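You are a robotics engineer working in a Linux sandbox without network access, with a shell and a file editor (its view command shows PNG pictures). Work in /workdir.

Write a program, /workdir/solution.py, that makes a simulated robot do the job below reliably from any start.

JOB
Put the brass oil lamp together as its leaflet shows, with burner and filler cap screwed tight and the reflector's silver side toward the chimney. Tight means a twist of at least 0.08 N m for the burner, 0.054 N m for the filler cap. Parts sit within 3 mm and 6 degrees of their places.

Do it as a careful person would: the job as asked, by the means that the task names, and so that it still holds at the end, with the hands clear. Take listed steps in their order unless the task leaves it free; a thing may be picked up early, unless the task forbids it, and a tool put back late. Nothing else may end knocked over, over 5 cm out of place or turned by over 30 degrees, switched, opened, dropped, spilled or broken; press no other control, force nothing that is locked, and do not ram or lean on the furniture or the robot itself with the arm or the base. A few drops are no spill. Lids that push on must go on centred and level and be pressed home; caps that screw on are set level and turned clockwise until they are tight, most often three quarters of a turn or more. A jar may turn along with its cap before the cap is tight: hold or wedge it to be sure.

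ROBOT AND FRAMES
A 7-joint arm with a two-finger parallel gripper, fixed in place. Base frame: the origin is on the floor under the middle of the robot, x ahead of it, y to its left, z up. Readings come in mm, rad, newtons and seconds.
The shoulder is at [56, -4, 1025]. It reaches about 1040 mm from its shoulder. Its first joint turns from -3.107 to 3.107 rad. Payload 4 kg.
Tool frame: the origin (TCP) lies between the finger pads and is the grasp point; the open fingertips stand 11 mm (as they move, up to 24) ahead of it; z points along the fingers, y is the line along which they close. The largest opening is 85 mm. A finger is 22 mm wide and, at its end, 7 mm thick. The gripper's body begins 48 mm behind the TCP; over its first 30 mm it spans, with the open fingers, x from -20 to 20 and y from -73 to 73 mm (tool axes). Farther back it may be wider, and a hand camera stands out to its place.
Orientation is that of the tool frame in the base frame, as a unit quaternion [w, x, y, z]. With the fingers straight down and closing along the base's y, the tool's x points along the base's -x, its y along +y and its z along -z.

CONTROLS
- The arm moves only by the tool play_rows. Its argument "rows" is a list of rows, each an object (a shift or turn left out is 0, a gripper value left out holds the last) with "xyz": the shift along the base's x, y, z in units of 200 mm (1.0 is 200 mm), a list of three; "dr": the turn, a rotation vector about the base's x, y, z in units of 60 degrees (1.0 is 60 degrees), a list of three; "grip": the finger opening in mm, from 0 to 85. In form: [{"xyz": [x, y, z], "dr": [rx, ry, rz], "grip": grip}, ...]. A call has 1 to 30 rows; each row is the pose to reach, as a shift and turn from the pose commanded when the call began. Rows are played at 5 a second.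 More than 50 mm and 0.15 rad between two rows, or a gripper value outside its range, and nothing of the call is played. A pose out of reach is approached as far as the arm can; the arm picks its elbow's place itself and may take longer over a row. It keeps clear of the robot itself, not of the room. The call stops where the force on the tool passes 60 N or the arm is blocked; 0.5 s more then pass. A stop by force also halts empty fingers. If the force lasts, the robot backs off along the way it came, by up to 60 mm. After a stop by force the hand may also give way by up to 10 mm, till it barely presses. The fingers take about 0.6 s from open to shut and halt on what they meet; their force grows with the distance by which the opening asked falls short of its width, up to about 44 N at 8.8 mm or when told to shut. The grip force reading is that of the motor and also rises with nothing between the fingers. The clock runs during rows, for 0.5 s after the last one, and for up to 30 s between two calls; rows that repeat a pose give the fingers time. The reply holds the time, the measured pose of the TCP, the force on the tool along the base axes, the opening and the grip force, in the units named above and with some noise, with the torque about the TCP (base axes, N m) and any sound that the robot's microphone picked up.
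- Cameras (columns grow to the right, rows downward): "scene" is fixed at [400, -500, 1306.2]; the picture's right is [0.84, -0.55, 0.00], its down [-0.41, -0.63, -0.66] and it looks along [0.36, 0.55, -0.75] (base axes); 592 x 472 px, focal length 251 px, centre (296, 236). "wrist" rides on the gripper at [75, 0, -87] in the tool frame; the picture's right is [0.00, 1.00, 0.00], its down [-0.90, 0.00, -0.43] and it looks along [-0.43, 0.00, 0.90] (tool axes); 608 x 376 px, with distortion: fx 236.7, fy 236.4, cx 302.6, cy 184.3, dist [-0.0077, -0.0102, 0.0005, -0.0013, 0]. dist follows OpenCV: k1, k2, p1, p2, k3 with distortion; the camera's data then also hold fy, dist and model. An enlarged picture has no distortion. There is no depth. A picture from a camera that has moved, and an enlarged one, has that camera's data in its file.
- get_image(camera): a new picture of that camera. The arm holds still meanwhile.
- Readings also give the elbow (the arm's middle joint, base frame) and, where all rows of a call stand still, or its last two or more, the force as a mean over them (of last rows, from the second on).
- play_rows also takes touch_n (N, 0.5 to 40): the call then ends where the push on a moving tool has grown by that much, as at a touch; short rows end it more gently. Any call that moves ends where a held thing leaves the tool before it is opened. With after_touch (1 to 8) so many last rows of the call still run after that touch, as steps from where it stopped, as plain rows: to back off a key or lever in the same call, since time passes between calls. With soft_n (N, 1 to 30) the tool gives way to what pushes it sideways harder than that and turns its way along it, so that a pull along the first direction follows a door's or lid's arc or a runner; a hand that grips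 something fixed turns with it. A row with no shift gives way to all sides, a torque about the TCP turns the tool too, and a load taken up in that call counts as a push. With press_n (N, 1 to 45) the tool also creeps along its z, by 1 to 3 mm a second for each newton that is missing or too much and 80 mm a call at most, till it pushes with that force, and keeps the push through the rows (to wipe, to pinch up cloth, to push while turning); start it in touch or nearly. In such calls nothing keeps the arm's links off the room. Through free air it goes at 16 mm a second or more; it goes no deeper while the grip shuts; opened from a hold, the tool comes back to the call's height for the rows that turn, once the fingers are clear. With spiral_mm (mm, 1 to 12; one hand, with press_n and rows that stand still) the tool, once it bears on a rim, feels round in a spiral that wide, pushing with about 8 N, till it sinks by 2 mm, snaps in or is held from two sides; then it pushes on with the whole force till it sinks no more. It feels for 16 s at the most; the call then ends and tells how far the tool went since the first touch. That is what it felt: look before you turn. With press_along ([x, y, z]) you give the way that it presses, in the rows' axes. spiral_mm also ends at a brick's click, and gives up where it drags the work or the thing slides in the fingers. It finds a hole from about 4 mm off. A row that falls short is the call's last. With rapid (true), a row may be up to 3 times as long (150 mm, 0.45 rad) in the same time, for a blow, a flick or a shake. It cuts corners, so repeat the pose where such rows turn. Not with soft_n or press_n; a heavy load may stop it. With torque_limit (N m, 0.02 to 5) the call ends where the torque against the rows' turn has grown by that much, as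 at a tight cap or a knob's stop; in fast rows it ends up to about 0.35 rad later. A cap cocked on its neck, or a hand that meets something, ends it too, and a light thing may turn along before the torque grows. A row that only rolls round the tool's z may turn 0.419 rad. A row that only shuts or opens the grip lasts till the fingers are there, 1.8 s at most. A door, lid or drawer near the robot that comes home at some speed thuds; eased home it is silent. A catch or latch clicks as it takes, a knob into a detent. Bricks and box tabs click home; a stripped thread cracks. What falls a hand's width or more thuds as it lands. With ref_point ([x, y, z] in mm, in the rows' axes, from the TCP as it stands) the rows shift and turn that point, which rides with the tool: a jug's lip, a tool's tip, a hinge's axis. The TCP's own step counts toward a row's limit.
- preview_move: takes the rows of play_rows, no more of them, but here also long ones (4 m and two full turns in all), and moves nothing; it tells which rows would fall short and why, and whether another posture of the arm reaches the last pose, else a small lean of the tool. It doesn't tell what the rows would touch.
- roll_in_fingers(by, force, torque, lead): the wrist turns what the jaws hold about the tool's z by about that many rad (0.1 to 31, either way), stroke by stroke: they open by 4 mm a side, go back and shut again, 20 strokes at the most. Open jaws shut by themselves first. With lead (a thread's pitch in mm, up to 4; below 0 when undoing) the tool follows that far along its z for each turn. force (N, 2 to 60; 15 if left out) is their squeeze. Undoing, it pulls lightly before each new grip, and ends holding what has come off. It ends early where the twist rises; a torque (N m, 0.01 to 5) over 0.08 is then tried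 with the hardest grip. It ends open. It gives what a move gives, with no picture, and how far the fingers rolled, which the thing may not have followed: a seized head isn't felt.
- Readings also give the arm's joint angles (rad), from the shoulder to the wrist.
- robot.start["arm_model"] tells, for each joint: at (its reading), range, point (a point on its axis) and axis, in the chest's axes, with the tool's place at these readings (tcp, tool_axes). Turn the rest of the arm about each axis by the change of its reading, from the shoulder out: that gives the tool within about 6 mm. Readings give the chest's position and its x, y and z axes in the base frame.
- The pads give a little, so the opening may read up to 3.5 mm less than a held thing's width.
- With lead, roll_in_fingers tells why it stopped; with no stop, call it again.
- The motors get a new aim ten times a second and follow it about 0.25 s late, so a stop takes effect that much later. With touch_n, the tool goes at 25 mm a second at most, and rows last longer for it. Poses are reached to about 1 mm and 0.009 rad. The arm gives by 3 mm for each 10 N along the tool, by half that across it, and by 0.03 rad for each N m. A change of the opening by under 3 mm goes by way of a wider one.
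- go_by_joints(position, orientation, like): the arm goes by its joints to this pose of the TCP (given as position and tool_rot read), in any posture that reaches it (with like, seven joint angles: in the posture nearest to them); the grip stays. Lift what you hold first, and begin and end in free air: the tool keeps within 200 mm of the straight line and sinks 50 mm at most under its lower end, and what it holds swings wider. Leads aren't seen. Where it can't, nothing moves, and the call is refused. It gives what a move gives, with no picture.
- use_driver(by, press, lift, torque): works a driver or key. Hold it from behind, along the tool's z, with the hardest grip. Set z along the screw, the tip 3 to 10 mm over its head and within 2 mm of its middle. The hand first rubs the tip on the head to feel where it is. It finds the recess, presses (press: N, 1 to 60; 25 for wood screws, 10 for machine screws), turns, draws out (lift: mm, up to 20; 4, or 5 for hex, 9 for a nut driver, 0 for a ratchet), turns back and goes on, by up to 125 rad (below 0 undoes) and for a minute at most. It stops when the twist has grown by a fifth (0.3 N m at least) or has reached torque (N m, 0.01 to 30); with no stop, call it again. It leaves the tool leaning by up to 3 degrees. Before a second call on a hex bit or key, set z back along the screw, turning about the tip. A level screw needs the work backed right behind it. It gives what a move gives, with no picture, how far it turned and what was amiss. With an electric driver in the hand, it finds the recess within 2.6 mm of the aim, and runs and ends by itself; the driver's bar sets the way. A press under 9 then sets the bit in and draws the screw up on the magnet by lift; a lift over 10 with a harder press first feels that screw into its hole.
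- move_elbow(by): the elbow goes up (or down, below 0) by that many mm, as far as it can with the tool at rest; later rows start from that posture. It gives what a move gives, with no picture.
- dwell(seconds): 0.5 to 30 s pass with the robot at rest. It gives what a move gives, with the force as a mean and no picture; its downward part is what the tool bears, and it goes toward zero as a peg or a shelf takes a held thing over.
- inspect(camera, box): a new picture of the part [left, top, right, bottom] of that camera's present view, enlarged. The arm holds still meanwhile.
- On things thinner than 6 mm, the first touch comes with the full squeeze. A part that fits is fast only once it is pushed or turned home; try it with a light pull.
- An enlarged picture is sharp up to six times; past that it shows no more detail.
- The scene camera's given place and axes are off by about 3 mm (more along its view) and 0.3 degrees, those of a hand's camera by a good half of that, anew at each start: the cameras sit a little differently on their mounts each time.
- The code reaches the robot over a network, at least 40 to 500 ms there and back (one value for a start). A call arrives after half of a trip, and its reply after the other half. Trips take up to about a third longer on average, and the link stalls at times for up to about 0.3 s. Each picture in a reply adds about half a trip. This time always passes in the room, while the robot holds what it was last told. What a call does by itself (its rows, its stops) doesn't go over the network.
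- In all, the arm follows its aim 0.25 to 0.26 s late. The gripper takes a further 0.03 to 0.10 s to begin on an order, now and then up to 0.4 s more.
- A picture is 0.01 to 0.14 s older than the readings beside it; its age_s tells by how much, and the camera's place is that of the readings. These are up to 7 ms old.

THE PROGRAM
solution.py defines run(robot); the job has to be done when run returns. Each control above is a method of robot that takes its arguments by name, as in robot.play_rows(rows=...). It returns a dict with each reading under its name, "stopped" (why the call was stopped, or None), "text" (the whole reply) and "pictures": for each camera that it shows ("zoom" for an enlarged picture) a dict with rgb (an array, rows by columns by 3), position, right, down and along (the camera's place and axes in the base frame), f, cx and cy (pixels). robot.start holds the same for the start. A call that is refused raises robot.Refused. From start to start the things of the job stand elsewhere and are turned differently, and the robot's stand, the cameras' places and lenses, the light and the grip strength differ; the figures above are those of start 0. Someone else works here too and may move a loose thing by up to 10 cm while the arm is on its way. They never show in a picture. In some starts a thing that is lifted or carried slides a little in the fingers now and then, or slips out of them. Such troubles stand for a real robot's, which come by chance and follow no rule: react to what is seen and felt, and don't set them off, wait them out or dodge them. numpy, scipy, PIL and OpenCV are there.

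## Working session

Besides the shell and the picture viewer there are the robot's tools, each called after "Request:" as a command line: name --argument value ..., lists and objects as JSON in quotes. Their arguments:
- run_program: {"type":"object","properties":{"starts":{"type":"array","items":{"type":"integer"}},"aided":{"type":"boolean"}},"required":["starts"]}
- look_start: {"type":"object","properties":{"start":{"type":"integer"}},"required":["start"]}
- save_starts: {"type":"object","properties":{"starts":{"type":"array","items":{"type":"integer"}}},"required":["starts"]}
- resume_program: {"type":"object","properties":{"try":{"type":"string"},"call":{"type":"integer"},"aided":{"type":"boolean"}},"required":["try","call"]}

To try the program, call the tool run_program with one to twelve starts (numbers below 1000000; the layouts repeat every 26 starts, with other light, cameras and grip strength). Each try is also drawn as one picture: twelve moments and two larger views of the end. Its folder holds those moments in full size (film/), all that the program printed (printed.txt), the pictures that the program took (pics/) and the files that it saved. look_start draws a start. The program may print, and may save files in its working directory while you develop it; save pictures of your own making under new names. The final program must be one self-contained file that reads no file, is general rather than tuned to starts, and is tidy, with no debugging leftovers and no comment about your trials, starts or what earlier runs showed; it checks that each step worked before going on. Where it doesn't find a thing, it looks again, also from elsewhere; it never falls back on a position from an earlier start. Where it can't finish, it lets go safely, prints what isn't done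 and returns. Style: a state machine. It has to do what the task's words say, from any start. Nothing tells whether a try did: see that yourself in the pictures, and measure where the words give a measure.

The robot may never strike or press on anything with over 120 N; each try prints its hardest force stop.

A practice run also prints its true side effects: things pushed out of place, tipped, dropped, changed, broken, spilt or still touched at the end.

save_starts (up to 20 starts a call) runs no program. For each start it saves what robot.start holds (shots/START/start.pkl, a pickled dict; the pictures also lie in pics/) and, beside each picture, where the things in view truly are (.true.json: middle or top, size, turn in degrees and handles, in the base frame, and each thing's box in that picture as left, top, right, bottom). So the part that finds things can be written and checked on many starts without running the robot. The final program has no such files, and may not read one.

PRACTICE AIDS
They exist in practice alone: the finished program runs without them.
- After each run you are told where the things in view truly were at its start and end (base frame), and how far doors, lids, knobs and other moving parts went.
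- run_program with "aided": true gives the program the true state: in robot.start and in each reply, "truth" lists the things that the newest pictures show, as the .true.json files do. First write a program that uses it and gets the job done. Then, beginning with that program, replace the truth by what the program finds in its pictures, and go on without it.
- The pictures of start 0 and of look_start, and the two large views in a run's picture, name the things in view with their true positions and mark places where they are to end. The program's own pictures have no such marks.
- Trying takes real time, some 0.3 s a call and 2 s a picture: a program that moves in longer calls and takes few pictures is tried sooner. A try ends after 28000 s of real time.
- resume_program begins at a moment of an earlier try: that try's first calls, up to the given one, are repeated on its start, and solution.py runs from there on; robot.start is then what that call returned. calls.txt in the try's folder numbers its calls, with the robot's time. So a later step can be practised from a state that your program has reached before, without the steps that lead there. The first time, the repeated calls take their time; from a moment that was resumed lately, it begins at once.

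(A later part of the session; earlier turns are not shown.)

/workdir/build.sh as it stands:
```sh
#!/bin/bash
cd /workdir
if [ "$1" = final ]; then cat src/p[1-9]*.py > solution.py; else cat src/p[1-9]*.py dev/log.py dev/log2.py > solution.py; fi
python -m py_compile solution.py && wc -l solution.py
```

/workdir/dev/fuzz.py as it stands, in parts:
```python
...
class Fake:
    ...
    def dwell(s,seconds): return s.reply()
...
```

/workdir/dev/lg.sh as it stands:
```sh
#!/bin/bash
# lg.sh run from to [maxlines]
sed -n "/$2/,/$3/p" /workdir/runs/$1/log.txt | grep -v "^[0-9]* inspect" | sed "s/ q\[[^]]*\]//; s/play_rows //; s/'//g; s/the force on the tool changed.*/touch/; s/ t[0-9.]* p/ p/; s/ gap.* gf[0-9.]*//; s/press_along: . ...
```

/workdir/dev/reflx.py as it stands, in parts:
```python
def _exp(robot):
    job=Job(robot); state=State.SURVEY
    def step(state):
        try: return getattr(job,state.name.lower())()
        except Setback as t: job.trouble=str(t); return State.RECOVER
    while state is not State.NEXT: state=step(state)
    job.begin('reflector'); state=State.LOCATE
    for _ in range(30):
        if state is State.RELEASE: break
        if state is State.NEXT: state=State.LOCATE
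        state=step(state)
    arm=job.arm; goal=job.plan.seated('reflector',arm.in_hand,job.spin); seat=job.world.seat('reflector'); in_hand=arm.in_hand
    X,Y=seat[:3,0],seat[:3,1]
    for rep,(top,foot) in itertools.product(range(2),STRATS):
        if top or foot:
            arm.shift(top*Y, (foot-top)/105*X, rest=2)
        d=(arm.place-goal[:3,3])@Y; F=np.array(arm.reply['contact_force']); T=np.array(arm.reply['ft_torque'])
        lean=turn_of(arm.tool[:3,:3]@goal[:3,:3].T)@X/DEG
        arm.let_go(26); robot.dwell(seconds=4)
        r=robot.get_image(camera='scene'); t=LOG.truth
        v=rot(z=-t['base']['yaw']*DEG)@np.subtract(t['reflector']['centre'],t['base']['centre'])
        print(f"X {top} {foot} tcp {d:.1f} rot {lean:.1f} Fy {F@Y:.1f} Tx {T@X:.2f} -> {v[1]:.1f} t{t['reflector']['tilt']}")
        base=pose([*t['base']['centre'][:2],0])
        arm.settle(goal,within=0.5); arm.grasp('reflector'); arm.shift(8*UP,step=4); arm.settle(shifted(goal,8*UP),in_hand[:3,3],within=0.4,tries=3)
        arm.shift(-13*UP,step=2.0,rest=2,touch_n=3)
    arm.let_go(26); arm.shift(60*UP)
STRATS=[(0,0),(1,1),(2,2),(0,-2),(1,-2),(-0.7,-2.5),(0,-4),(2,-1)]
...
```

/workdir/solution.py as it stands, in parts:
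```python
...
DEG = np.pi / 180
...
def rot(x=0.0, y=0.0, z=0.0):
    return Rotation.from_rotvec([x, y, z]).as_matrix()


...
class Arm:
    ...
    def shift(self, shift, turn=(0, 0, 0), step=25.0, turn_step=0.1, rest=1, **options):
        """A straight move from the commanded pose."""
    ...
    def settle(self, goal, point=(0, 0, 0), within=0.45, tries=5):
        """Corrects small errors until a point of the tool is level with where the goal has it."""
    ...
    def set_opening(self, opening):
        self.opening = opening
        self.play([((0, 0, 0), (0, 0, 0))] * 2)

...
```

Request:
run_program --starts '[109,119,123,125]' --aided true

```text
start 109: the program ran to its end; ended at 454 s after 214 calls; force stops 0; side effects: none; picture: runs/037_start109/film.png
truly, at the start (base frame, mm): lamp base middle [535.0, 57.0, 777.0], turned 126.0 degrees; round wick middle [521.0, 211.0, 767.0], turned -83.0 degrees; flame dome middle [534.0, -190.0, 757.0], turned -2.0 degrees; round reflector middle [571.0, 217.0, 803.0], turned -83.0 degrees; glass chimney middle [648.0, -125.0, 822.0], turned 131.0 degrees; filler cap middle [528.0, -65.0, 747.0], turned -64.0 degrees; burner middle [441.0, -136.0, 762.0], turned 93.0 degrees; painted rose tin middle [640.0, -295.0, 751.0], turned 0.0 degrees; brown mailer left inner wall middle [530.0, -394.0, 741.0], turned to -0.0 degrees (shut 90.0, open 0.0); brown mailer left wall top middle [530.0, -420.0, 741.0], turned to -0.0 degrees (shut 90.0, open 0.0); brown mailer left outer wall middle [530.0, -448.0, 741.0], turned to -0.0 degrees (shut 90.0, open 0.0); brown mailer left front ear middle [461.0, -455.0, 741.0], turned to -0.0 degrees (shut 90.0, open 0.0); brown mailer left back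 ear middle [599.0, -455.0, 741.0], turned to 0.0 degrees (shut 90.0, open 0.0); oil lamp leaflet middle [845.0, -11.0, 873.0], turned -101.0 degrees; brown mailer left lid wing middle [670.0, -466.0, 741.0], turned to 0.0 degrees (shut 90.0, open 0.0)
truly, at the end (base frame, mm): lamp base middle [536.0, 57.0, 777.0], turned 126.0 degrees; round wick middle [521.0, 211.0, 767.0], turned -83.0 degrees; flame dome middle [534.0, -190.0, 757.0], turned -2.0 degrees; round reflector middle [502.0, 33.0, 855.0], turned 126.0 degrees; glass chimney middle [648.0, -125.0, 822.0], turned 131.0 degrees; filler cap middle [528.0, -65.0, 747.0], turned -64.0 degrees; burner middle [441.0, -136.0, 762.0], turned 93.0 degrees; lamp parts block middle [516.0, 210.0, 751.0], turned -83.0 degrees; oil lamp leaflet middle [845.0, -11.0, 873.0], turned -101.0 degrees; painted rose tin middle [640.0, -295.0, 751.0], turned 0.0 degrees
truly, parts that move: brown mailer left inner wall turns from 90 (shut) to 0 (open) degrees: -0 at the start, -0 to -0 on the way, -0 at the end; brown mailer left wall top turns from 90 (shut) to 0 (open) degrees: -0 at the start, -0 to -0 on the way, -0 at the end; brown mailer left outer wall turns from 90 (shut) to 0 (open) degrees: -0 at the start, -0 to -0 on the way, -0 at the end; brown mailer left front ear turns from 90 (shut) to 0 (open) degrees: -0 at the start, -0 to -0 on the way, -0 at the end; brown mailer left back ear turns from 90 (shut) to 0 (open) degrees: 0 at the start, 0 to 0 on the way, 0 at the end; brown mailer left lid wing turns from 90 (shut) to 0 (open) degrees: 0 at the start, 0 to 0 on the way, 0 at the end; brown mailer back wall turns from 90 (shut) to 0 (open) degrees: -0 at the start, -0 to -0 on the way, -0 at the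 end; brown mailer front wall turns from 90 (shut) to 0 (open) degrees: 0 at the start, 0 to 0 on the way, 0 at the end
X 0 0 tcp 0.4 rot -0.0 Fy 0.5 Tx 0.02 -> 40.8 t3
X 1 1 tcp 1.1 rot -0.4 Fy -1.4 Tx -0.14 -> 40.8 t3
X 2 2 tcp 1.1 rot -0.2 Fy -2.0 Tx -0.16 -> 40.8 t3
X 0 -2 tcp 1.3 rot -1.1 Fy 2.6 Tx 0.24 -> 40.8 t3
X 1 -2 tcp 1.4 rot -1.2 Fy 0.6 Tx 0.13 -> 40.8 t3
X -0.7 -2.5 tcp 0.5 rot -0.8 Fy 2.4 Tx 0.31 -> 40.8 t3
X 0 -4 tcp 2.3 rot -1.8 Fy 2.4 Tx 0.26 -> 40.8 t3
X 2 -1 tcp 2.4 rot -1.5 Fy 0.2 Tx 0.02 -> 40.8 t3
X 0 0 tcp 0.5 rot -0.0 Fy -0.3 Tx 0.03 -> 43.6 t0
X 1 1 tcp 0.6 rot -0.1 Fy -0.1 Tx -0.03 -> 43.6 t0
X 2 2 tcp 1.9 rot -0.4 Fy -2.5 Tx -0.20 -> 40.8 t3
X 0 -2 tcp 0.6 rot -0.7 Fy 1.5 Tx 0.15 -> 41.6 t3
X 1 -2 tcp 1.6 rot -1.3 Fy 2.2 Tx 0.22 -> 41.6 t3
X -0.7 -2.5 tcp 0.5 rot -0.7 Fy 2.5 Tx 0.20 -> 41.6 t3
X 0 -4 tcp 1.6 rot -1.2 Fy 1.9 Tx 0.26 -> 41.6 t3
X 2 -1 tcp 2.0 rot -1.5 Fy 2.4 Tx 0.22 -> 41.6 t3
real 702 s, cpu 90 calls 214

start 119: the program ran to its end; ended at 448 s after 207 calls; force stops 0; side effects: none; picture: runs/037_start119/film.png
truly, at the start (base frame, mm): lamp base middle [544.0, -12.0, 777.0], turned -83.0 degrees; round wick middle [502.0, 168.0, 767.0], turned -91.0 degrees; flame dome middle [676.0, -119.0, 757.0], turned -105.0 degrees; round reflector middle [552.0, 167.0, 803.0], turned -91.0 degrees; glass chimney middle [622.0, -253.0, 822.0], turned 127.0 degrees; filler cap middle [598.0, -144.0, 747.0], turned -145.0 degrees; burner middle [654.0, 152.0, 762.0], turned -128.0 degrees; lamp parts block middle [497.0, 168.0, 751.0], turned -91.0 degrees; blender middle [860.0, 460.0, 975.0], turned 90.0 degrees; blender jug middle [860.0, 485.0, 1153.0], turned 90.0 degrees
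truly, at the end (base frame, mm): lamp base middle [544.0, -12.0, 777.0], turned -83.0 degrees; round wick middle [502.0, 168.0, 767.0], turned -91.0 degrees; flame dome middle [676.0, -119.0, 757.0], turned -105.0 degrees; round reflector middle [585.0, -7.0, 855.0], turned -83.0 degrees; glass chimney middle [622.0, -253.0, 822.0], turned 127.0 degrees; filler cap middle [598.0, -144.0, 747.0], turned -145.0 degrees; burner middle [654.0, 152.0, 762.0], turned -128.0 degrees; lamp parts block middle [497.0, 168.0, 751.0], turned -91.0 degrees; oil lamp leaflet middle [906.0, -13.0, 873.0], turned -93.0 degrees; painted rose tin middle [640.0, -345.0, 751.0], turned 0.0 degrees
truly, parts that move: brown mailer left inner wall turns from 90 (shut) to 0 (open) degrees: -0 at the start, -0 to -0 on the way, -0 at the end; brown mailer left wall top turns from 90 (shut) to 0 (open) degrees: -0 at the start, -0 to -0 on the way, -0 at the end; brown mailer left back ear turns from 90 (shut) to 0 (open) degrees: 0 at the start, 0 to 0 on the way, 0 at the end; brown mailer left outer wall turns from 90 (shut) to 0 (open) degrees: -0 at the start, -0 to -0 on the way, -0 at the end; brown mailer left lid wing turns from 90 (shut) to 0 (open) degrees: 0 at the start, 0 to 0 on the way, 0 at the end; brown mailer left front ear turns from 90 (shut) to 0 (open) degrees: -0 at the start, -0 to -0 on the way, -0 at the end
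X 0 0 tcp -0.3 rot 0.3 Fy -0.5 Tx 0.01 -> 41.2 t3
X 1 1 tcp 0.8 rot -0.1 Fy -0.3 Tx 0.01 -> 44.3 t0
X 2 2 tcp 0.8 rot 0.0 Fy -1.3 Tx -0.11 -> 44.4 t0
X 0 -2 tcp 0.9 rot -0.8 Fy 1.8 Tx 0.16 -> 41.3 t3
X 1 -2 tcp 1.2 rot -1.1 Fy 1.6 Tx 0.24 -> 41.3 t3
X -0.7 -2.5 tcp -0.2 rot -0.2 Fy 1.8 Tx 0.23 -> 41.3 t3
X 0 -4 tcp 1.2 rot -1.3 Fy 3.9 Tx 0.35 -> 41.3 t3
X 2 -1 tcp 2.0 rot -1.4 Fy 1.7 Tx 0.17 -> 41.3 t3
X 0 0 tcp 0.2 rot -0.2 Fy -0.4 Tx 0.06 -> 41.3 t3
X 1 1 tcp 0.1 rot -0.1 Fy -0.5 Tx -0.07 -> 41.3 t3
X 2 2 tcp 1.4 rot -0.2 Fy -2.2 Tx -0.20 -> 41.3 t3
X 0 -2 tcp 0.1 rot -0.7 Fy 3.0 Tx 0.24 -> 41.3 t3
X 1 -2 tcp 1.5 rot -1.0 Fy 0.9 Tx 0.12 -> 41.3 t3
X -0.7 -2.5 tcp -0.1 rot -0.6 Fy 3.2 Tx 0.26 -> 41.3 t3
X 0 -4 tcp 1.4 rot -1.5 Fy 3.1 Tx 0.36 -> 41.3 t3
X 2 -1 tcp 2.7 rot -1.7 Fy 1.3 Tx 0.16 -> 41.2 t3
real 697 s, cpu 89 calls 207

start 123: the program ran to its end; ended at 432 s after 209 calls; force stops 0; side effects: none; picture: runs/037_start123/film.png
truly, at the start (base frame, mm): lamp base middle [517.0, -134.0, 777.0], turned 178.0 degrees; round wick middle [538.0, 72.0, 767.0], turned -97.0 degrees; flame dome middle [541.0, -24.0, 757.0], turned 143.0 degrees; round reflector middle [588.0, 66.0, 803.0], turned -97.0 degrees; glass chimney middle [646.0, -201.0, 822.0], turned -68.0 degrees; filler cap middle [512.0, -387.0, 747.0], turned 93.0 degrees; burner middle [686.0, -79.0, 762.0], turned -149.0 degrees; lamp parts block middle [533.0, 72.0, 751.0], turned -97.0 degrees; painted rose tin middle [640.0, -445.0, 751.0], turned 0.0 degrees; oil lamp leaflet middle [895.0, -98.0, 873.0], turned -88.0 degrees
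truly, at the end (base frame, mm): lamp base middle [517.0, -134.0, 777.0], turned 178.0 degrees; round wick middle [538.0, 72.0, 767.0], turned -97.0 degrees; flame dome middle [541.0, -24.0, 757.0], turned 143.0 degrees; round reflector middle [515.0, -178.0, 855.0], turned 179.0 degrees; glass chimney middle [646.0, -201.0, 822.0], turned -68.0 degrees; filler cap middle [512.0, -387.0, 747.0], turned 93.0 degrees; burner middle [686.0, -79.0, 762.0], turned -149.0 degrees; lamp parts block middle [533.0, 72.0, 751.0], turned -97.0 degrees; painted rose tin middle [640.0, -445.0, 751.0], turned 0.0 degrees; oil lamp leaflet middle [895.0, -98.0, 873.0], turned -88.0 degrees; brown mailer left inner wall middle [530.0, -544.0, 741.0], turned to -0.0 degrees (shut 90.0, open 0.0)
truly, parts that move: brown mailer left inner wall turns from 90 (shut) to 0 (open) degrees: -0 at the start, -0 to -0 on the way, -0 at the end; brown mailer left wall top turns from 90 (shut) to 0 (open) degrees: -0 at the start, -0 to -0 on the way, -0 at the end; brown mailer left outer wall turns from 90 (shut) to 0 (open) degrees: -0 at the start, -0 to -0 on the way, -0 at the end; brown mailer left front ear turns from 90 (shut) to 0 (open) degrees: -0 at the start, -0 to -0 on the way, -0 at the end; brown mailer left back ear turns from 90 (shut) to 0 (open) degrees: 0 at the start, 0 to 0 on the way, 0 at the end; brown mailer left lid wing turns from 90 (shut) to 0 (open) degrees: 0 at the start, 0 to 0 on the way, 0 at the end; brown mailer front wall turns from 90 (shut) to 0 (open) degrees: 0 at the start, 0 to 0 on the way, 0 at the end
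X 0 0 tcp -0.4 rot -0.2 Fy 1.0 Tx 0.03 -> 41.0 t3
X 1 1 tcp 0.9 rot -0.3 Fy -2.1 Tx -0.13 -> 41.0 t3
X 2 2 tcp 1.3 rot -0.4 Fy -4.2 Tx -0.26 -> 41.0 t3
X 0 -2 tcp -0.0 rot -0.5 Fy 2.0 Tx 0.25 -> 41.0 t3
X 1 -2 tcp 1.7 rot -1.5 Fy 1.8 Tx 0.17 -> 41.0 t3
X -0.7 -2.5 tcp 0.2 rot -0.6 Fy 2.6 Tx 0.26 -> 41.0 t3
X 0 -4 tcp 1.6 rot -1.5 Fy 3.2 Tx 0.31 -> 41.0 t3
X 2 -1 tcp 1.4 rot -1.2 Fy 1.5 Tx 0.09 -> 41.0 t3
X 0 0 tcp 0.3 rot 0.1 Fy 0.0 Tx -0.03 -> 44.0 t0
X 1 1 tcp 0.1 rot -0.0 Fy -0.1 Tx -0.05 -> 41.0 t3
X 2 2 tcp 0.7 rot -0.4 Fy -1.2 Tx -0.07 -> 41.0 t3
X 0 -2 tcp 0.4 rot -0.6 Fy 2.0 Tx 0.23 -> 41.0 t3
X 1 -2 tcp 1.7 rot -1.3 Fy 0.4 Tx 0.10 -> 41.0 t3
X -0.7 -2.5 tcp 0.6 rot -0.9 Fy 2.7 Tx 0.30 -> 41.0 t3
X 0 -4 tcp 1.8 rot -1.6 Fy 3.5 Tx 0.25 -> 41.0 t3
X 2 -1 tcp 3.3 rot -2.0 Fy -0.7 Tx 0.02 -> 41.0 t3
real 682 s, cpu 93 calls 209

start 125: the program ran to its end; ended at 451 s after 242 calls; force stops 0; side effects: none; picture: runs/037_start125/film.png
truly, at the start (base frame, mm): lamp base middle [640.0, -193.0, 777.0], turned -4.0 degrees; round wick middle [584.0, -44.0, 767.0], turned -104.0 degrees; flame dome middle [499.0, -370.0, 757.0], turned 136.0 degrees; round reflector middle [633.0, -56.0, 803.0], turned -104.0 degrees; glass chimney middle [517.0, -282.0, 822.0], turned -54.0 degrees; filler cap middle [710.0, -30.0, 747.0], turned -75.0 degrees; burner middle [484.0, -153.0, 762.0], turned -2.0 degrees; lamp parts block middle [580.0, -42.0, 751.0], turned -104.0 degrees
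truly, at the end (base frame, mm): lamp base middle [640.0, -193.0, 777.0], turned -3.0 degrees; round wick middle [583.0, -43.0, 767.0], turned -104.0 degrees; flame dome middle [499.0, -370.0, 757.0], turned 136.0 degrees; round reflector middle [643.0, -150.0, 855.0], turned -5.0 degrees; glass chimney middle [517.0, -282.0, 822.0], turned -54.0 degrees; filler cap middle [710.0, -30.0, 747.0], turned -75.0 degrees; burner middle [484.0, -153.0, 762.0], turned -2.0 degrees; lamp parts block middle [578.0, -42.0, 751.0], turned -104.0 degrees; oil lamp leaflet middle [888.0, -185.0, 873.0], turned -77.0 degrees; painted rose tin middle [690.0, -495.0, 751.0], turned 0.0 degrees
truly, parts that move: brown mailer left inner wall turns from 90 (shut) to 0 (open) degrees: -0 at the start, -0 to -0 on the way, -0 at the end
RECOVER reflector the reflector did not go in
SLID reflector [1. 0. 5.]
X 0 0 tcp -0.7 rot 0.2 Fy 0.5 Tx 0.05 -> 41.1 t3
X 1 1 tcp 1.0 rot -0.3 Fy -1.3 Tx -0.17 -> 41.1 t3
X 2 2 tcp 1.1 rot -0.3 Fy -0.7 Tx -0.09 -> 41.1 t3
X 0 -2 tcp 0.7 rot -0.6 Fy 1.8 Tx 0.25 -> 41.2 t3
X 1 -2 tcp 1.0 rot -1.3 Fy 1.8 Tx 0.25 -> 41.1 t3
X -0.7 -2.5 tcp -0.0 rot -0.4 Fy 2.7 Tx 0.21 -> 41.0 t3
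X 0 -4 tcp 1.5 rot -1.4 Fy 2.5 Tx 0.24 -> 41.0 t3
X 2 -1 tcp 2.1 rot -1.5 Fy 1.0 Tx 0.14 -> 41.0 t3
X 0 0 tcp -1.1 rot 0.5 Fy 0.1 Tx 0.07 -> 41.0 t3
X 1 1 tcp 1.3 rot -0.4 Fy -2.0 Tx -0.11 -> 41.0 t3
X 2 2 tcp 1.2 rot -0.4 Fy -0.4 Tx -0.08 -> 41.1 t3
X 0 -2 tcp 0.3 rot -0.6 Fy 2.4 Tx 0.20 -> 41.1 t3
X 1 -2 tcp 1.7 rot -1.2 Fy 1.5 Tx 0.16 -> 41.1 t3
X -0.7 -2.5 tcp 0.1 rot -0.4 Fy 2.3 Tx 0.16 -> 41.0 t3
X 0 -4 tcp 1.6 rot -1.7 Fy 3.6 Tx 0.25 -> 41.1 t3
X 2 -1 tcp 2.2 rot -1.3 Fy 0.9 Tx 0.10 -> 41.1 t3
real 760 s, cpu 130 calls 242
```

```bash
cd /workdir; python - <<'E'
s=open('dev/reflx.py').read()
a=s.index("    for rep,(top,foot)"); b=s.index("        arm.settle(goal,within=0.5); arm.grasp")
s=s[:a]+'''    def read():
        robot.dwell(seconds=2); robot.get_image(camera='scene'); t=LOG.truth
        v=rot(z=-t['base']['yaw']*DEG)@np.subtract(t['reflector']['centre'],t['base']['centre'])
        return f"[g{arm.gap:.1f} y{(arm.place-goal[:3,3])@Y:.1f} {v[1]:.0f} t{t['reflector']['tilt']}]"
    for rep,strat in itertools.product(range(2),STRATS):
        out=[]; arm.held=None
        for op in strat.split():
            if op[0]=='g': arm.set_opening(float(op[1:]))
            if op[0]=='y': arm.shift(float(op[1:])*Y,step=0.5)
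            if op[0]=='r': out.append(read())
        LOG.f.write(f"XX {strat}: {' '.join(out)}\\n")
'''+s[b:]
s=s[:s.index("STRATS=")]+'''STRATS=['g7.5 r g26 r','g9 r g26 r','g4 g7.5 g11 g26 r','y0.7 g7.5 r g26 r','g26 g7.5 r g26 r','g8 y2.5 r y-2.5 r g26 r','g14 y5 r y-3 r g26 r']
_run=_exp
'''
open('dev/reflx.py','w').write(s)
E
./build.sh; cat dev/reflx.py >> solution.py; python -m py_compile solution.py
```

```text
1815 solution.py
```

Request:
run_program --starts '[109,119,123]' --aided true

```text
start 109: the program ran to its end; ended at 453 s after 224 calls; force stops 0; side effects: none; picture: runs/038_start109/film.png
truly, at the start (base frame, mm): lamp base middle [535.0, 57.0, 777.0], turned 126.0 degrees; round wick middle [521.0, 211.0, 767.0], turned -83.0 degrees; flame dome middle [534.0, -190.0, 757.0], turned -2.0 degrees; round reflector middle [571.0, 217.0, 803.0], turned -83.0 degrees; glass chimney middle [648.0, -125.0, 822.0], turned 131.0 degrees; filler cap middle [528.0, -65.0, 747.0], turned -64.0 degrees; burner middle [441.0, -136.0, 762.0], turned 93.0 degrees; painted rose tin middle [640.0, -295.0, 751.0], turned 0.0 degrees; brown mailer left inner wall middle [530.0, -394.0, 741.0], turned to -0.0 degrees (shut 90.0, open 0.0); brown mailer left wall top middle [530.0, -420.0, 741.0], turned to -0.0 degrees (shut 90.0, open 0.0); brown mailer left outer wall middle [530.0, -448.0, 741.0], turned to -0.0 degrees (shut 90.0, open 0.0); brown mailer left front ear middle [461.0, -455.0, 741.0], turned to -0.0 degrees (shut 90.0, open 0.0); brown mailer left back ear middle [599.0, -455.0, 741.0], turned to 0.0 degrees (shut 90.0, open 0.0); oil lamp leaflet middle [845.0, -11.0, 873.0], turned -101.0 degrees;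 brown mailer left lid wing middle [670.0, -466.0, 741.0], turned to 0.0 degrees (shut 90.0, open 0.0)
truly, at the end (base frame, mm): lamp base middle [536.0, 57.0, 777.0], turned 126.0 degrees; round wick middle [521.0, 211.0, 767.0], turned -83.0 degrees; flame dome middle [534.0, -190.0, 757.0], turned -2.0 degrees; round reflector middle [499.0, 31.0, 855.0], turned 125.0 degrees; glass chimney middle [648.0, -125.0, 822.0], turned 131.0 degrees; filler cap middle [528.0, -65.0, 747.0], turned -64.0 degrees; burner middle [441.0, -136.0, 762.0], turned 93.0 degrees; lamp parts block middle [516.0, 210.0, 751.0], turned -83.0 degrees; oil lamp leaflet middle [845.0, -11.0, 873.0], turned -101.0 degrees; painted rose tin middle [640.0, -295.0, 751.0], turned 0.0 degrees
truly, parts that move: brown mailer left inner wall turns from 90 (shut) to 0 (open) degrees: -0 at the start, -0 to -0 on the way, -0 at the end; brown mailer left wall top turns from 90 (shut) to 0 (open) degrees: -0 at the start, -0 to -0 on the way, -0 at the end; brown mailer left outer wall turns from 90 (shut) to 0 (open) degrees: -0 at the start, -0 to -0 on the way, -0 at the end; brown mailer left front ear turns from 90 (shut) to 0 (open) degrees: -0 at the start, -0 to -0 on the way, -0 at the end; brown mailer left back ear turns from 90 (shut) to 0 (open) degrees: 0 at the start, 0 to 0 on the way, 0 at the end; brown mailer left lid wing turns from 90 (shut) to 0 (open) degrees: 0 at the start, 0 to 0 on the way, 0 at the end; brown mailer back wall turns from 90 (shut) to 0 (open) degrees: -0 at the start, -0 to -0 on the way, -0 at the end; brown mailer lid turns from 90 (shut) to 0 (open) degrees: -0 at the start, -0 to -0 on the way, -0 at the end
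real 867 s, cpu 104 calls 224

start 119: the program ran to its end; ended at 464 s after 233 calls; force stops 0; side effects: none; picture: runs/038_start119/film.png
truly, at the start (base frame, mm): lamp base middle [544.0, -12.0, 777.0], turned -83.0 degrees; round wick middle [502.0, 168.0, 767.0], turned -91.0 degrees; flame dome middle [676.0, -119.0, 757.0], turned -105.0 degrees; round reflector middle [552.0, 167.0, 803.0], turned -91.0 degrees; glass chimney middle [622.0, -253.0, 822.0], turned 127.0 degrees; filler cap middle [598.0, -144.0, 747.0], turned -145.0 degrees; burner middle [654.0, 152.0, 762.0], turned -128.0 degrees; lamp parts block middle [497.0, 168.0, 751.0], turned -91.0 degrees; blender middle [860.0, 460.0, 975.0], turned 90.0 degrees; blender jug middle [860.0, 485.0, 1153.0], turned 90.0 degrees
truly, at the end (base frame, mm): lamp base middle [544.0, -12.0, 777.0], turned -83.0 degrees; round wick middle [501.0, 168.0, 767.0], turned -91.0 degrees; flame dome middle [676.0, -119.0, 757.0], turned -105.0 degrees; round reflector middle [585.0, -7.0, 855.0], turned -83.0 degrees; glass chimney middle [622.0, -253.0, 822.0], turned 127.0 degrees; filler cap middle [598.0, -144.0, 747.0], turned -145.0 degrees; burner middle [654.0, 152.0, 762.0], turned -128.0 degrees; lamp parts block middle [496.0, 168.0, 751.0], turned -91.0 degrees; oil lamp leaflet middle [906.0, -13.0, 873.0], turned -93.0 degrees; painted rose tin middle [640.0, -345.0, 751.0], turned 0.0 degrees
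truly, parts that move: brown mailer left inner wall turns from 90 (shut) to 0 (open) degrees: -0 at the start, -0 to -0 on the way, -0 at the end; brown mailer left wall top turns from 90 (shut) to 0 (open) degrees: -0 at the start, -0 to -0 on the way, -0 at the end; brown mailer left back ear turns from 90 (shut) to 0 (open) degrees: 0 at the start, 0 to 0 on the way, 0 at the end; brown mailer left outer wall turns from 90 (shut) to 0 (open) degrees: -0 at the start, -0 to -0 on the way, -0 at the end; brown mailer left lid wing turns from 90 (shut) to 0 (open) degrees: 0 at the start, 0 to 0 on the way, 0 at the end; brown mailer left front ear turns from 90 (shut) to 0 (open) degrees: -0 at the start, -0 to -0 on the way, -0 at the end
real 882 s, cpu 104 calls 233

start 123: the program ran to its end; ended at 482 s after 265 calls; force stops 0; side effects: none; picture: runs/038_start123/film.png
truly, at the start (base frame, mm): lamp base middle [517.0, -134.0, 777.0], turned 178.0 degrees; round wick middle [538.0, 72.0, 767.0], turned -97.0 degrees; flame dome middle [541.0, -24.0, 757.0], turned 143.0 degrees; round reflector middle [588.0, 66.0, 803.0], turned -97.0 degrees; glass chimney middle [646.0, -201.0, 822.0], turned -68.0 degrees; filler cap middle [512.0, -387.0, 747.0], turned 93.0 degrees; burner middle [686.0, -79.0, 762.0], turned -149.0 degrees; lamp parts block middle [533.0, 72.0, 751.0], turned -97.0 degrees; painted rose tin middle [640.0, -445.0, 751.0], turned 0.0 degrees; oil lamp leaflet middle [895.0, -98.0, 873.0], turned -88.0 degrees
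truly, at the end (base frame, mm): lamp base middle [517.0, -134.0, 777.0], turned 179.0 degrees; round wick middle [536.0, 72.0, 767.0], turned -97.0 degrees; flame dome middle [541.0, -24.0, 757.0], turned 143.0 degrees; round reflector middle [516.0, -175.0, 855.0], turned 179.0 degrees; glass chimney middle [646.0, -201.0, 822.0], turned -68.0 degrees; filler cap middle [512.0, -387.0, 747.0], turned 93.0 degrees; burner middle [686.0, -79.0, 762.0], turned -149.0 degrees; lamp parts block middle [531.0, 72.0, 751.0], turned -97.0 degrees; painted rose tin middle [640.0, -445.0, 751.0], turned 0.0 degrees; oil lamp leaflet middle [895.0, -98.0, 873.0], turned -88.0 degrees; brown mailer left inner wall middle [530.0, -544.0, 741.0], turned to -0.0 degrees (shut 90.0, open 0.0)
truly, parts that move: brown mailer left inner wall turns from 90 (shut) to 0 (open) degrees: -0 at the start, -0 to -0 on the way, -0 at the end; brown mailer left wall top turns from 90 (shut) to 0 (open) degrees: -0 at the start, -0 to -0 on the way, -0 at the end; brown mailer left outer wall turns from 90 (shut) to 0 (open) degrees: -0 at the start, -0 to -0 on the way, -0 at the end; brown mailer left front ear turns from 90 (shut) to 0 (open) degrees: -0 at the start, -0 to -0 on the way, -0 at the end; brown mailer left back ear turns from 90 (shut) to 0 (open) degrees: 0 at the start, 0 to 0 on the way, 0 at the end; brown mailer left lid wing turns from 90 (shut) to 0 (open) degrees: 0 at the start, 0 to 0 on the way, 0 at the end; brown mailer front wall turns from 90 (shut) to 0 (open) degrees: 0 at the start, 0 to 0 on the way, 0 at the end
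real 934 s, cpu 101 calls 265
```

```bash
cd /workdir; grep -h "^XX" runs/038_*/log.txt | sort -s -t: -k1,1
```

```text
XX g14 y5 r y-3 r g26 r: [g14.2 y5.0 44 t1] [g14.2 y2.3 43 t1] [g25.9 y2.3 41 t3]
XX g14 y5 r y-3 r g26 r: [g13.9 y4.3 44 t1] [g13.9 y2.6 44 t1] [g26.2 y2.2 42 t3]
XX g14 y5 r y-3 r g26 r: [g14.1 y4.6 44 t0] [g14.1 y1.7 43 t2] [g25.9 y1.7 41 t3]
XX g14 y5 r y-3 r g26 r: [g13.8 y4.7 44 t1] [g13.8 y2.4 43 t1] [g25.9 y2.4 41 t3]
XX g14 y5 r y-3 r g26 r: [g14.2 y4.9 45 t1] [g14.2 y2.3 44 t0] [g25.9 y2.3 44 t0]
XX g14 y5 r y-3 r g26 r: [g14.0 y5.3 45 t1] [g14.0 y1.8 43 t1] [g26.0 y1.8 41 t3]
XX g26 g7.5 r g26 r: [g7.8 y0.1 44 t0] [g26.1 y0.2 41 t3]
XX g26 g7.5 r g26 r: [g8.0 y-0.2 44 t1] [g25.9 y-0.2 42 t3]
XX g26 g7.5 r g26 r: [g8.0 y-0.0 43 t1] [g25.9 y-0.0 41 t3]
XX g26 g7.5 r g26 r: [g7.7 y0.1 43 t1] [g26.2 y0.1 41 t3]
XX g26 g7.5 r g26 r: [g7.9 y-1.3 42 t1] [g26.0 y-1.3 41 t3]
XX g26 g7.5 r g26 r: [g7.9 y-0.7 43 t1] [g25.9 y-0.7 41 t3]
XX g4 g7.5 g11 g26 r: [g26.2 y0.2 41 t3]
XX g4 g7.5 g11 g26 r: [g25.9 y0.3 42 t3]
XX g4 g7.5 g11 g26 r: [g26.2 y0.0 41 t3]
XX g4 g7.5 g11 g26 r: [g26.2 y-0.1 41 t3]
XX g4 g7.5 g11 g26 r: [g26.2 y0.7 41 t3]
XX g4 g7.5 g11 g26 r: [g26.0 y0.2 42 t2]
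XX g7.5 r g26 r: [g7.9 y0.1 43 t1] [g25.9 y0.1 41 t3]
XX g7.5 r g26 r: [g7.9 y-0.4 44 t1] [g25.8 y-0.4 42 t3]
XX g7.5 r g26 r: [g8.1 y0.4 43 t1] [g25.8 y0.4 41 t3]
XX g7.5 r g26 r: [g8.1 y-0.1 43 t1] [g26.0 y0.5 41 t3]
XX g7.5 r g26 r: [g7.8 y1.1 44 t0] [g26.1 y1.1 44 t0]
XX g7.5 r g26 r: [g8.0 y-0.5 43 t1] [g25.7 y-0.5 41 t3]
XX g8 y2.5 r y-2.5 r g26 r: [g8.1 y1.9 44 t1] [g8.1 y-0.4 43 t1] [g26.1 y-0.4 41 t3]
XX g8 y2.5 r y-2.5 r g26 r: [g8.0 y2.3 46 t1] [g8.0 y0.1 44 t1] [g26.1 y0.1 42 t3]
XX g8 y2.5 r y-2.5 r g26 r: [g7.5 y1.3 44 t0] [g7.5 y0.0 43 t1] [g26.2 y-0.2 41 t3]
XX g8 y2.5 r y-2.5 r g26 r: [g8.0 y2.3 44 t1] [g8.0 y-0.0 43 t1] [g26.1 y-0.0 41 t3]
XX g8 y2.5 r y-2.5 r g26 r: [g8.2 y1.7 44 t1] [g8.2 y-0.4 43 t1] [g26.0 y-0.4 41 t3]
XX g8 y2.5 r y-2.5 r g26 r: [g7.9 y2.2 45 t1] [g7.9 y-0.8 43 t1] [g26.2 y-0.7 41 t3]
XX g9 r g26 r: [g10.1 y0.7 44 t0] [g25.9 y0.6 44 t0]
XX g9 r g26 r: [g9.6 y0.3 44 t0] [g26.1 y0.3 44 t0]
XX g9 r g26 r: [g10.0 y-0.7 42 t2] [g25.8 y-0.6 41 t3]
XX g9 r g26 r: [g9.6 y0.1 43 t1] [g26.0 y0.2 41 t3]
XX g9 r g26 r: [g10.0 y-0.4 42 t1] [g25.8 y-0.4 41 t3]
XX g9 r g26 r: [g10.1 y-0.8 42 t2] [g26.0 y-0.8 41 t3]
XX y0.7 g7.5 r g26 r: [g8.0 y0.3 43 t1] [g26.3 y0.3 41 t3]
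XX y0.7 g7.5 r g26 r: [g7.9 y0.7 44 t0] [g26.1 y0.8 44 t0]
XX y0.7 g7.5 r g26 r: [g7.9 y-0.1 43 t1] [g26.1 y-0.1 41 t3]
XX y0.7 g7.5 r g26 r: [g7.8 y1.0 44 t0] [g26.2 y1.0 41 t3]
XX y0.7 g7.5 r g26 r: [g8.1 y0.3 43 t0] [g26.1 y0.2 41 t3]
XX y0.7 g7.5 r g26 r: [g7.7 y0.3 43 t0] [g25.8 y0.4 41 t3]
```

```bash
cd /workdir; rm -rf runs/037_start{109,119,123} runs/038_*; ./build.sh; dev/lg.sh 035_start28 "STATE CARRY reflector" "STATE VERIFY reflector" 50
```

```text
1815 solution.py
## STATE CARRY reflector @267
268 {n: 10, g: 0.0, d: [0.0, 0.0, 123.7]} p[700.9, 54.2, 1002.0] F[0.6, 0.0, -0.7] Tz0.0 
269 {n: 19, g: 0.0, d: [-40.5, -340.5, 0.0]} p[660.6, -286.1, 1002.4] F[-0.3, -1.0, 0.2] Tz-0.01 
270 {n: 6, g: 0.0, d: [-0.2, -0.2, -35.4]} p[660.2, -285.3, 966.7] F[0.7, -1.3, -0.7] Tz0.01 
## check base True 0.73 [ 661.1 -217.6  740. ] d [0.2 0.2 0. ] yaw -130.8 tilt 0.0 
## held reflector 0.78 [0.78, 0.69] d [-0.3 -0.3  0. ] tilt 0.6 
## STATE INSERT reflector @273
274 {touch_n: 5, n: 16, g: 0.0, d: [33.1, 40.2, -29.7]} p[693.1, -245.6, 936.4] F[0.2, -1.5, -0.5] Tz0.0 
275 {n: 2, g: 0.0, d: [0.2, 0.5, 0.6]} p[693.2, -245.7, 938.0] F[0.3, -0.7, 0.2] Tz-0.01 
276 {touch_n: 3, n: 23, g: 0.0, d: [-0.0, -0.0, -41.0]} p[693.3, -245.6, 906.8] F[0.4, 0.0, 0.3] Tz0.01 ["stopped in row 18: touch
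277 {press_n: 3, n: 17, g: 0.0, d: [0.0, 0.0, 0.0]} p[693.4, -245.2, 906.8] F[0.4, 1.4, 2.0] Tz-0.01 
278 {press_n: 3, n: 17, g: 0.0, d: [0.0, 0.0, 0.0]} p[693.5, -244.9, 906.8] F[1.3, 0.4, 2.3] Tz-0.01 
279 {press_n: 3, n: 17, g: 0.0, d: [0.0, 0.0, 0.0]} p[693.5, -244.4, 906.7] F[-0.2, 0.3, 3.1] Tz0.0 
280 {touch_n: 3, n: 9, g: 0.0, d: [0.0, 0.0, 8.0]} p[693.3, -245.0, 912.6] F[-0.1, 0.2, -0.8] Tz0.06 
## RECOVER reflector the reflector did not go in
## STATE RECOVER reflector @280
281 {n: 5, g: 0.0, d: [0.0, 0.0, 25.0]} p[694.2, -245.4, 938.4] F[1.5, -0.5, -0.9] Tz0.02 
## STATE CARRY reflector @281
282 {n: 7, g: 0.0, d: [-15.2, -8.9, 63.7]} p[678.6, -254.5, 1001.3] F[-0.7, 0.1, -0.9] Tz0.0 
283 {n: 6, g: 0.0, d: [-21.2, -32.0, 4.2]} p[657.1, -286.7, 1005.2] F[0.0, -1.0, -1.5] Tz0.01 
284 {n: 6, g: 0.0, d: [0.3, 0.2, -38.2]} p[656.7, -286.1, 968.2] F[0.0, 0.0, -1.0] Tz0.01 
## check base True 0.74 [ 661.  -217.1  740. ] d [-0.   0.6  0. ] yaw -129.7 tilt 0.0 
## held reflector 0.78 [0.81, 0.7] d [-0.5 -0.2  4.4] tilt 0.3 
## SLID reflector [-0. -0.  4.]
## STATE INSERT reflector @287
288 {touch_n: 5, n: 17, g: 0.0, d: [37.1, 41.7, -26.7]} p[694.6, -245.1, 940.6] F[-0.3, 0.4, -0.7] Tz0.0 
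289 {n: 2, g: 0.0, d: [-0.8, 0.7, 0.9]} p[693.9, -244.3, 941.3] F[-0.5, 0.2, -0.7] Tz0.01 
290 {n: 2, g: 0.0, d: [-0.1, -0.1, 0.2]} p[693.8, -244.8, 941.6] F[0.1, -0.2, -0.8] Tz0.0 
291 {n: 2, g: 0.0, d: [0.0, 0.4, -0.1]} p[694.0, -243.4, 941.6] F[0.3, -0.2, -1.0] Tz0.0 
292 {n: 2, g: 0.0, d: [-0.2, -1.0, -0.1]} p[693.8, -244.7, 941.3] F[-1.2, -0.5, -0.5] Tz0.0 
293 {touch_n: 3, n: 22, g: 0.0, d: [-0.0, -0.0, -39.8]} p[693.4, -244.7, 906.6] F[0.5, 0.2, 0.9] Tz-0.02 ["stopped in row 21: touch
## short 0.1
## STATE RELEASE reflector @293
294 {n: 2, g: 26.0, d: [0.0, 0.0, 0.0]} p[693.4, -244.7, 906.6] F[0.2, -0.1, -0.4] Tz-0.01 
295 {n: 5, g: 26.0, d: [-0.4, -0.3, 37.1]} p[693.2, -244.6, 944.5] F[1.0, 0.3, -0.6] Tz-0.02 
## STATE VERIFY reflector @295
```

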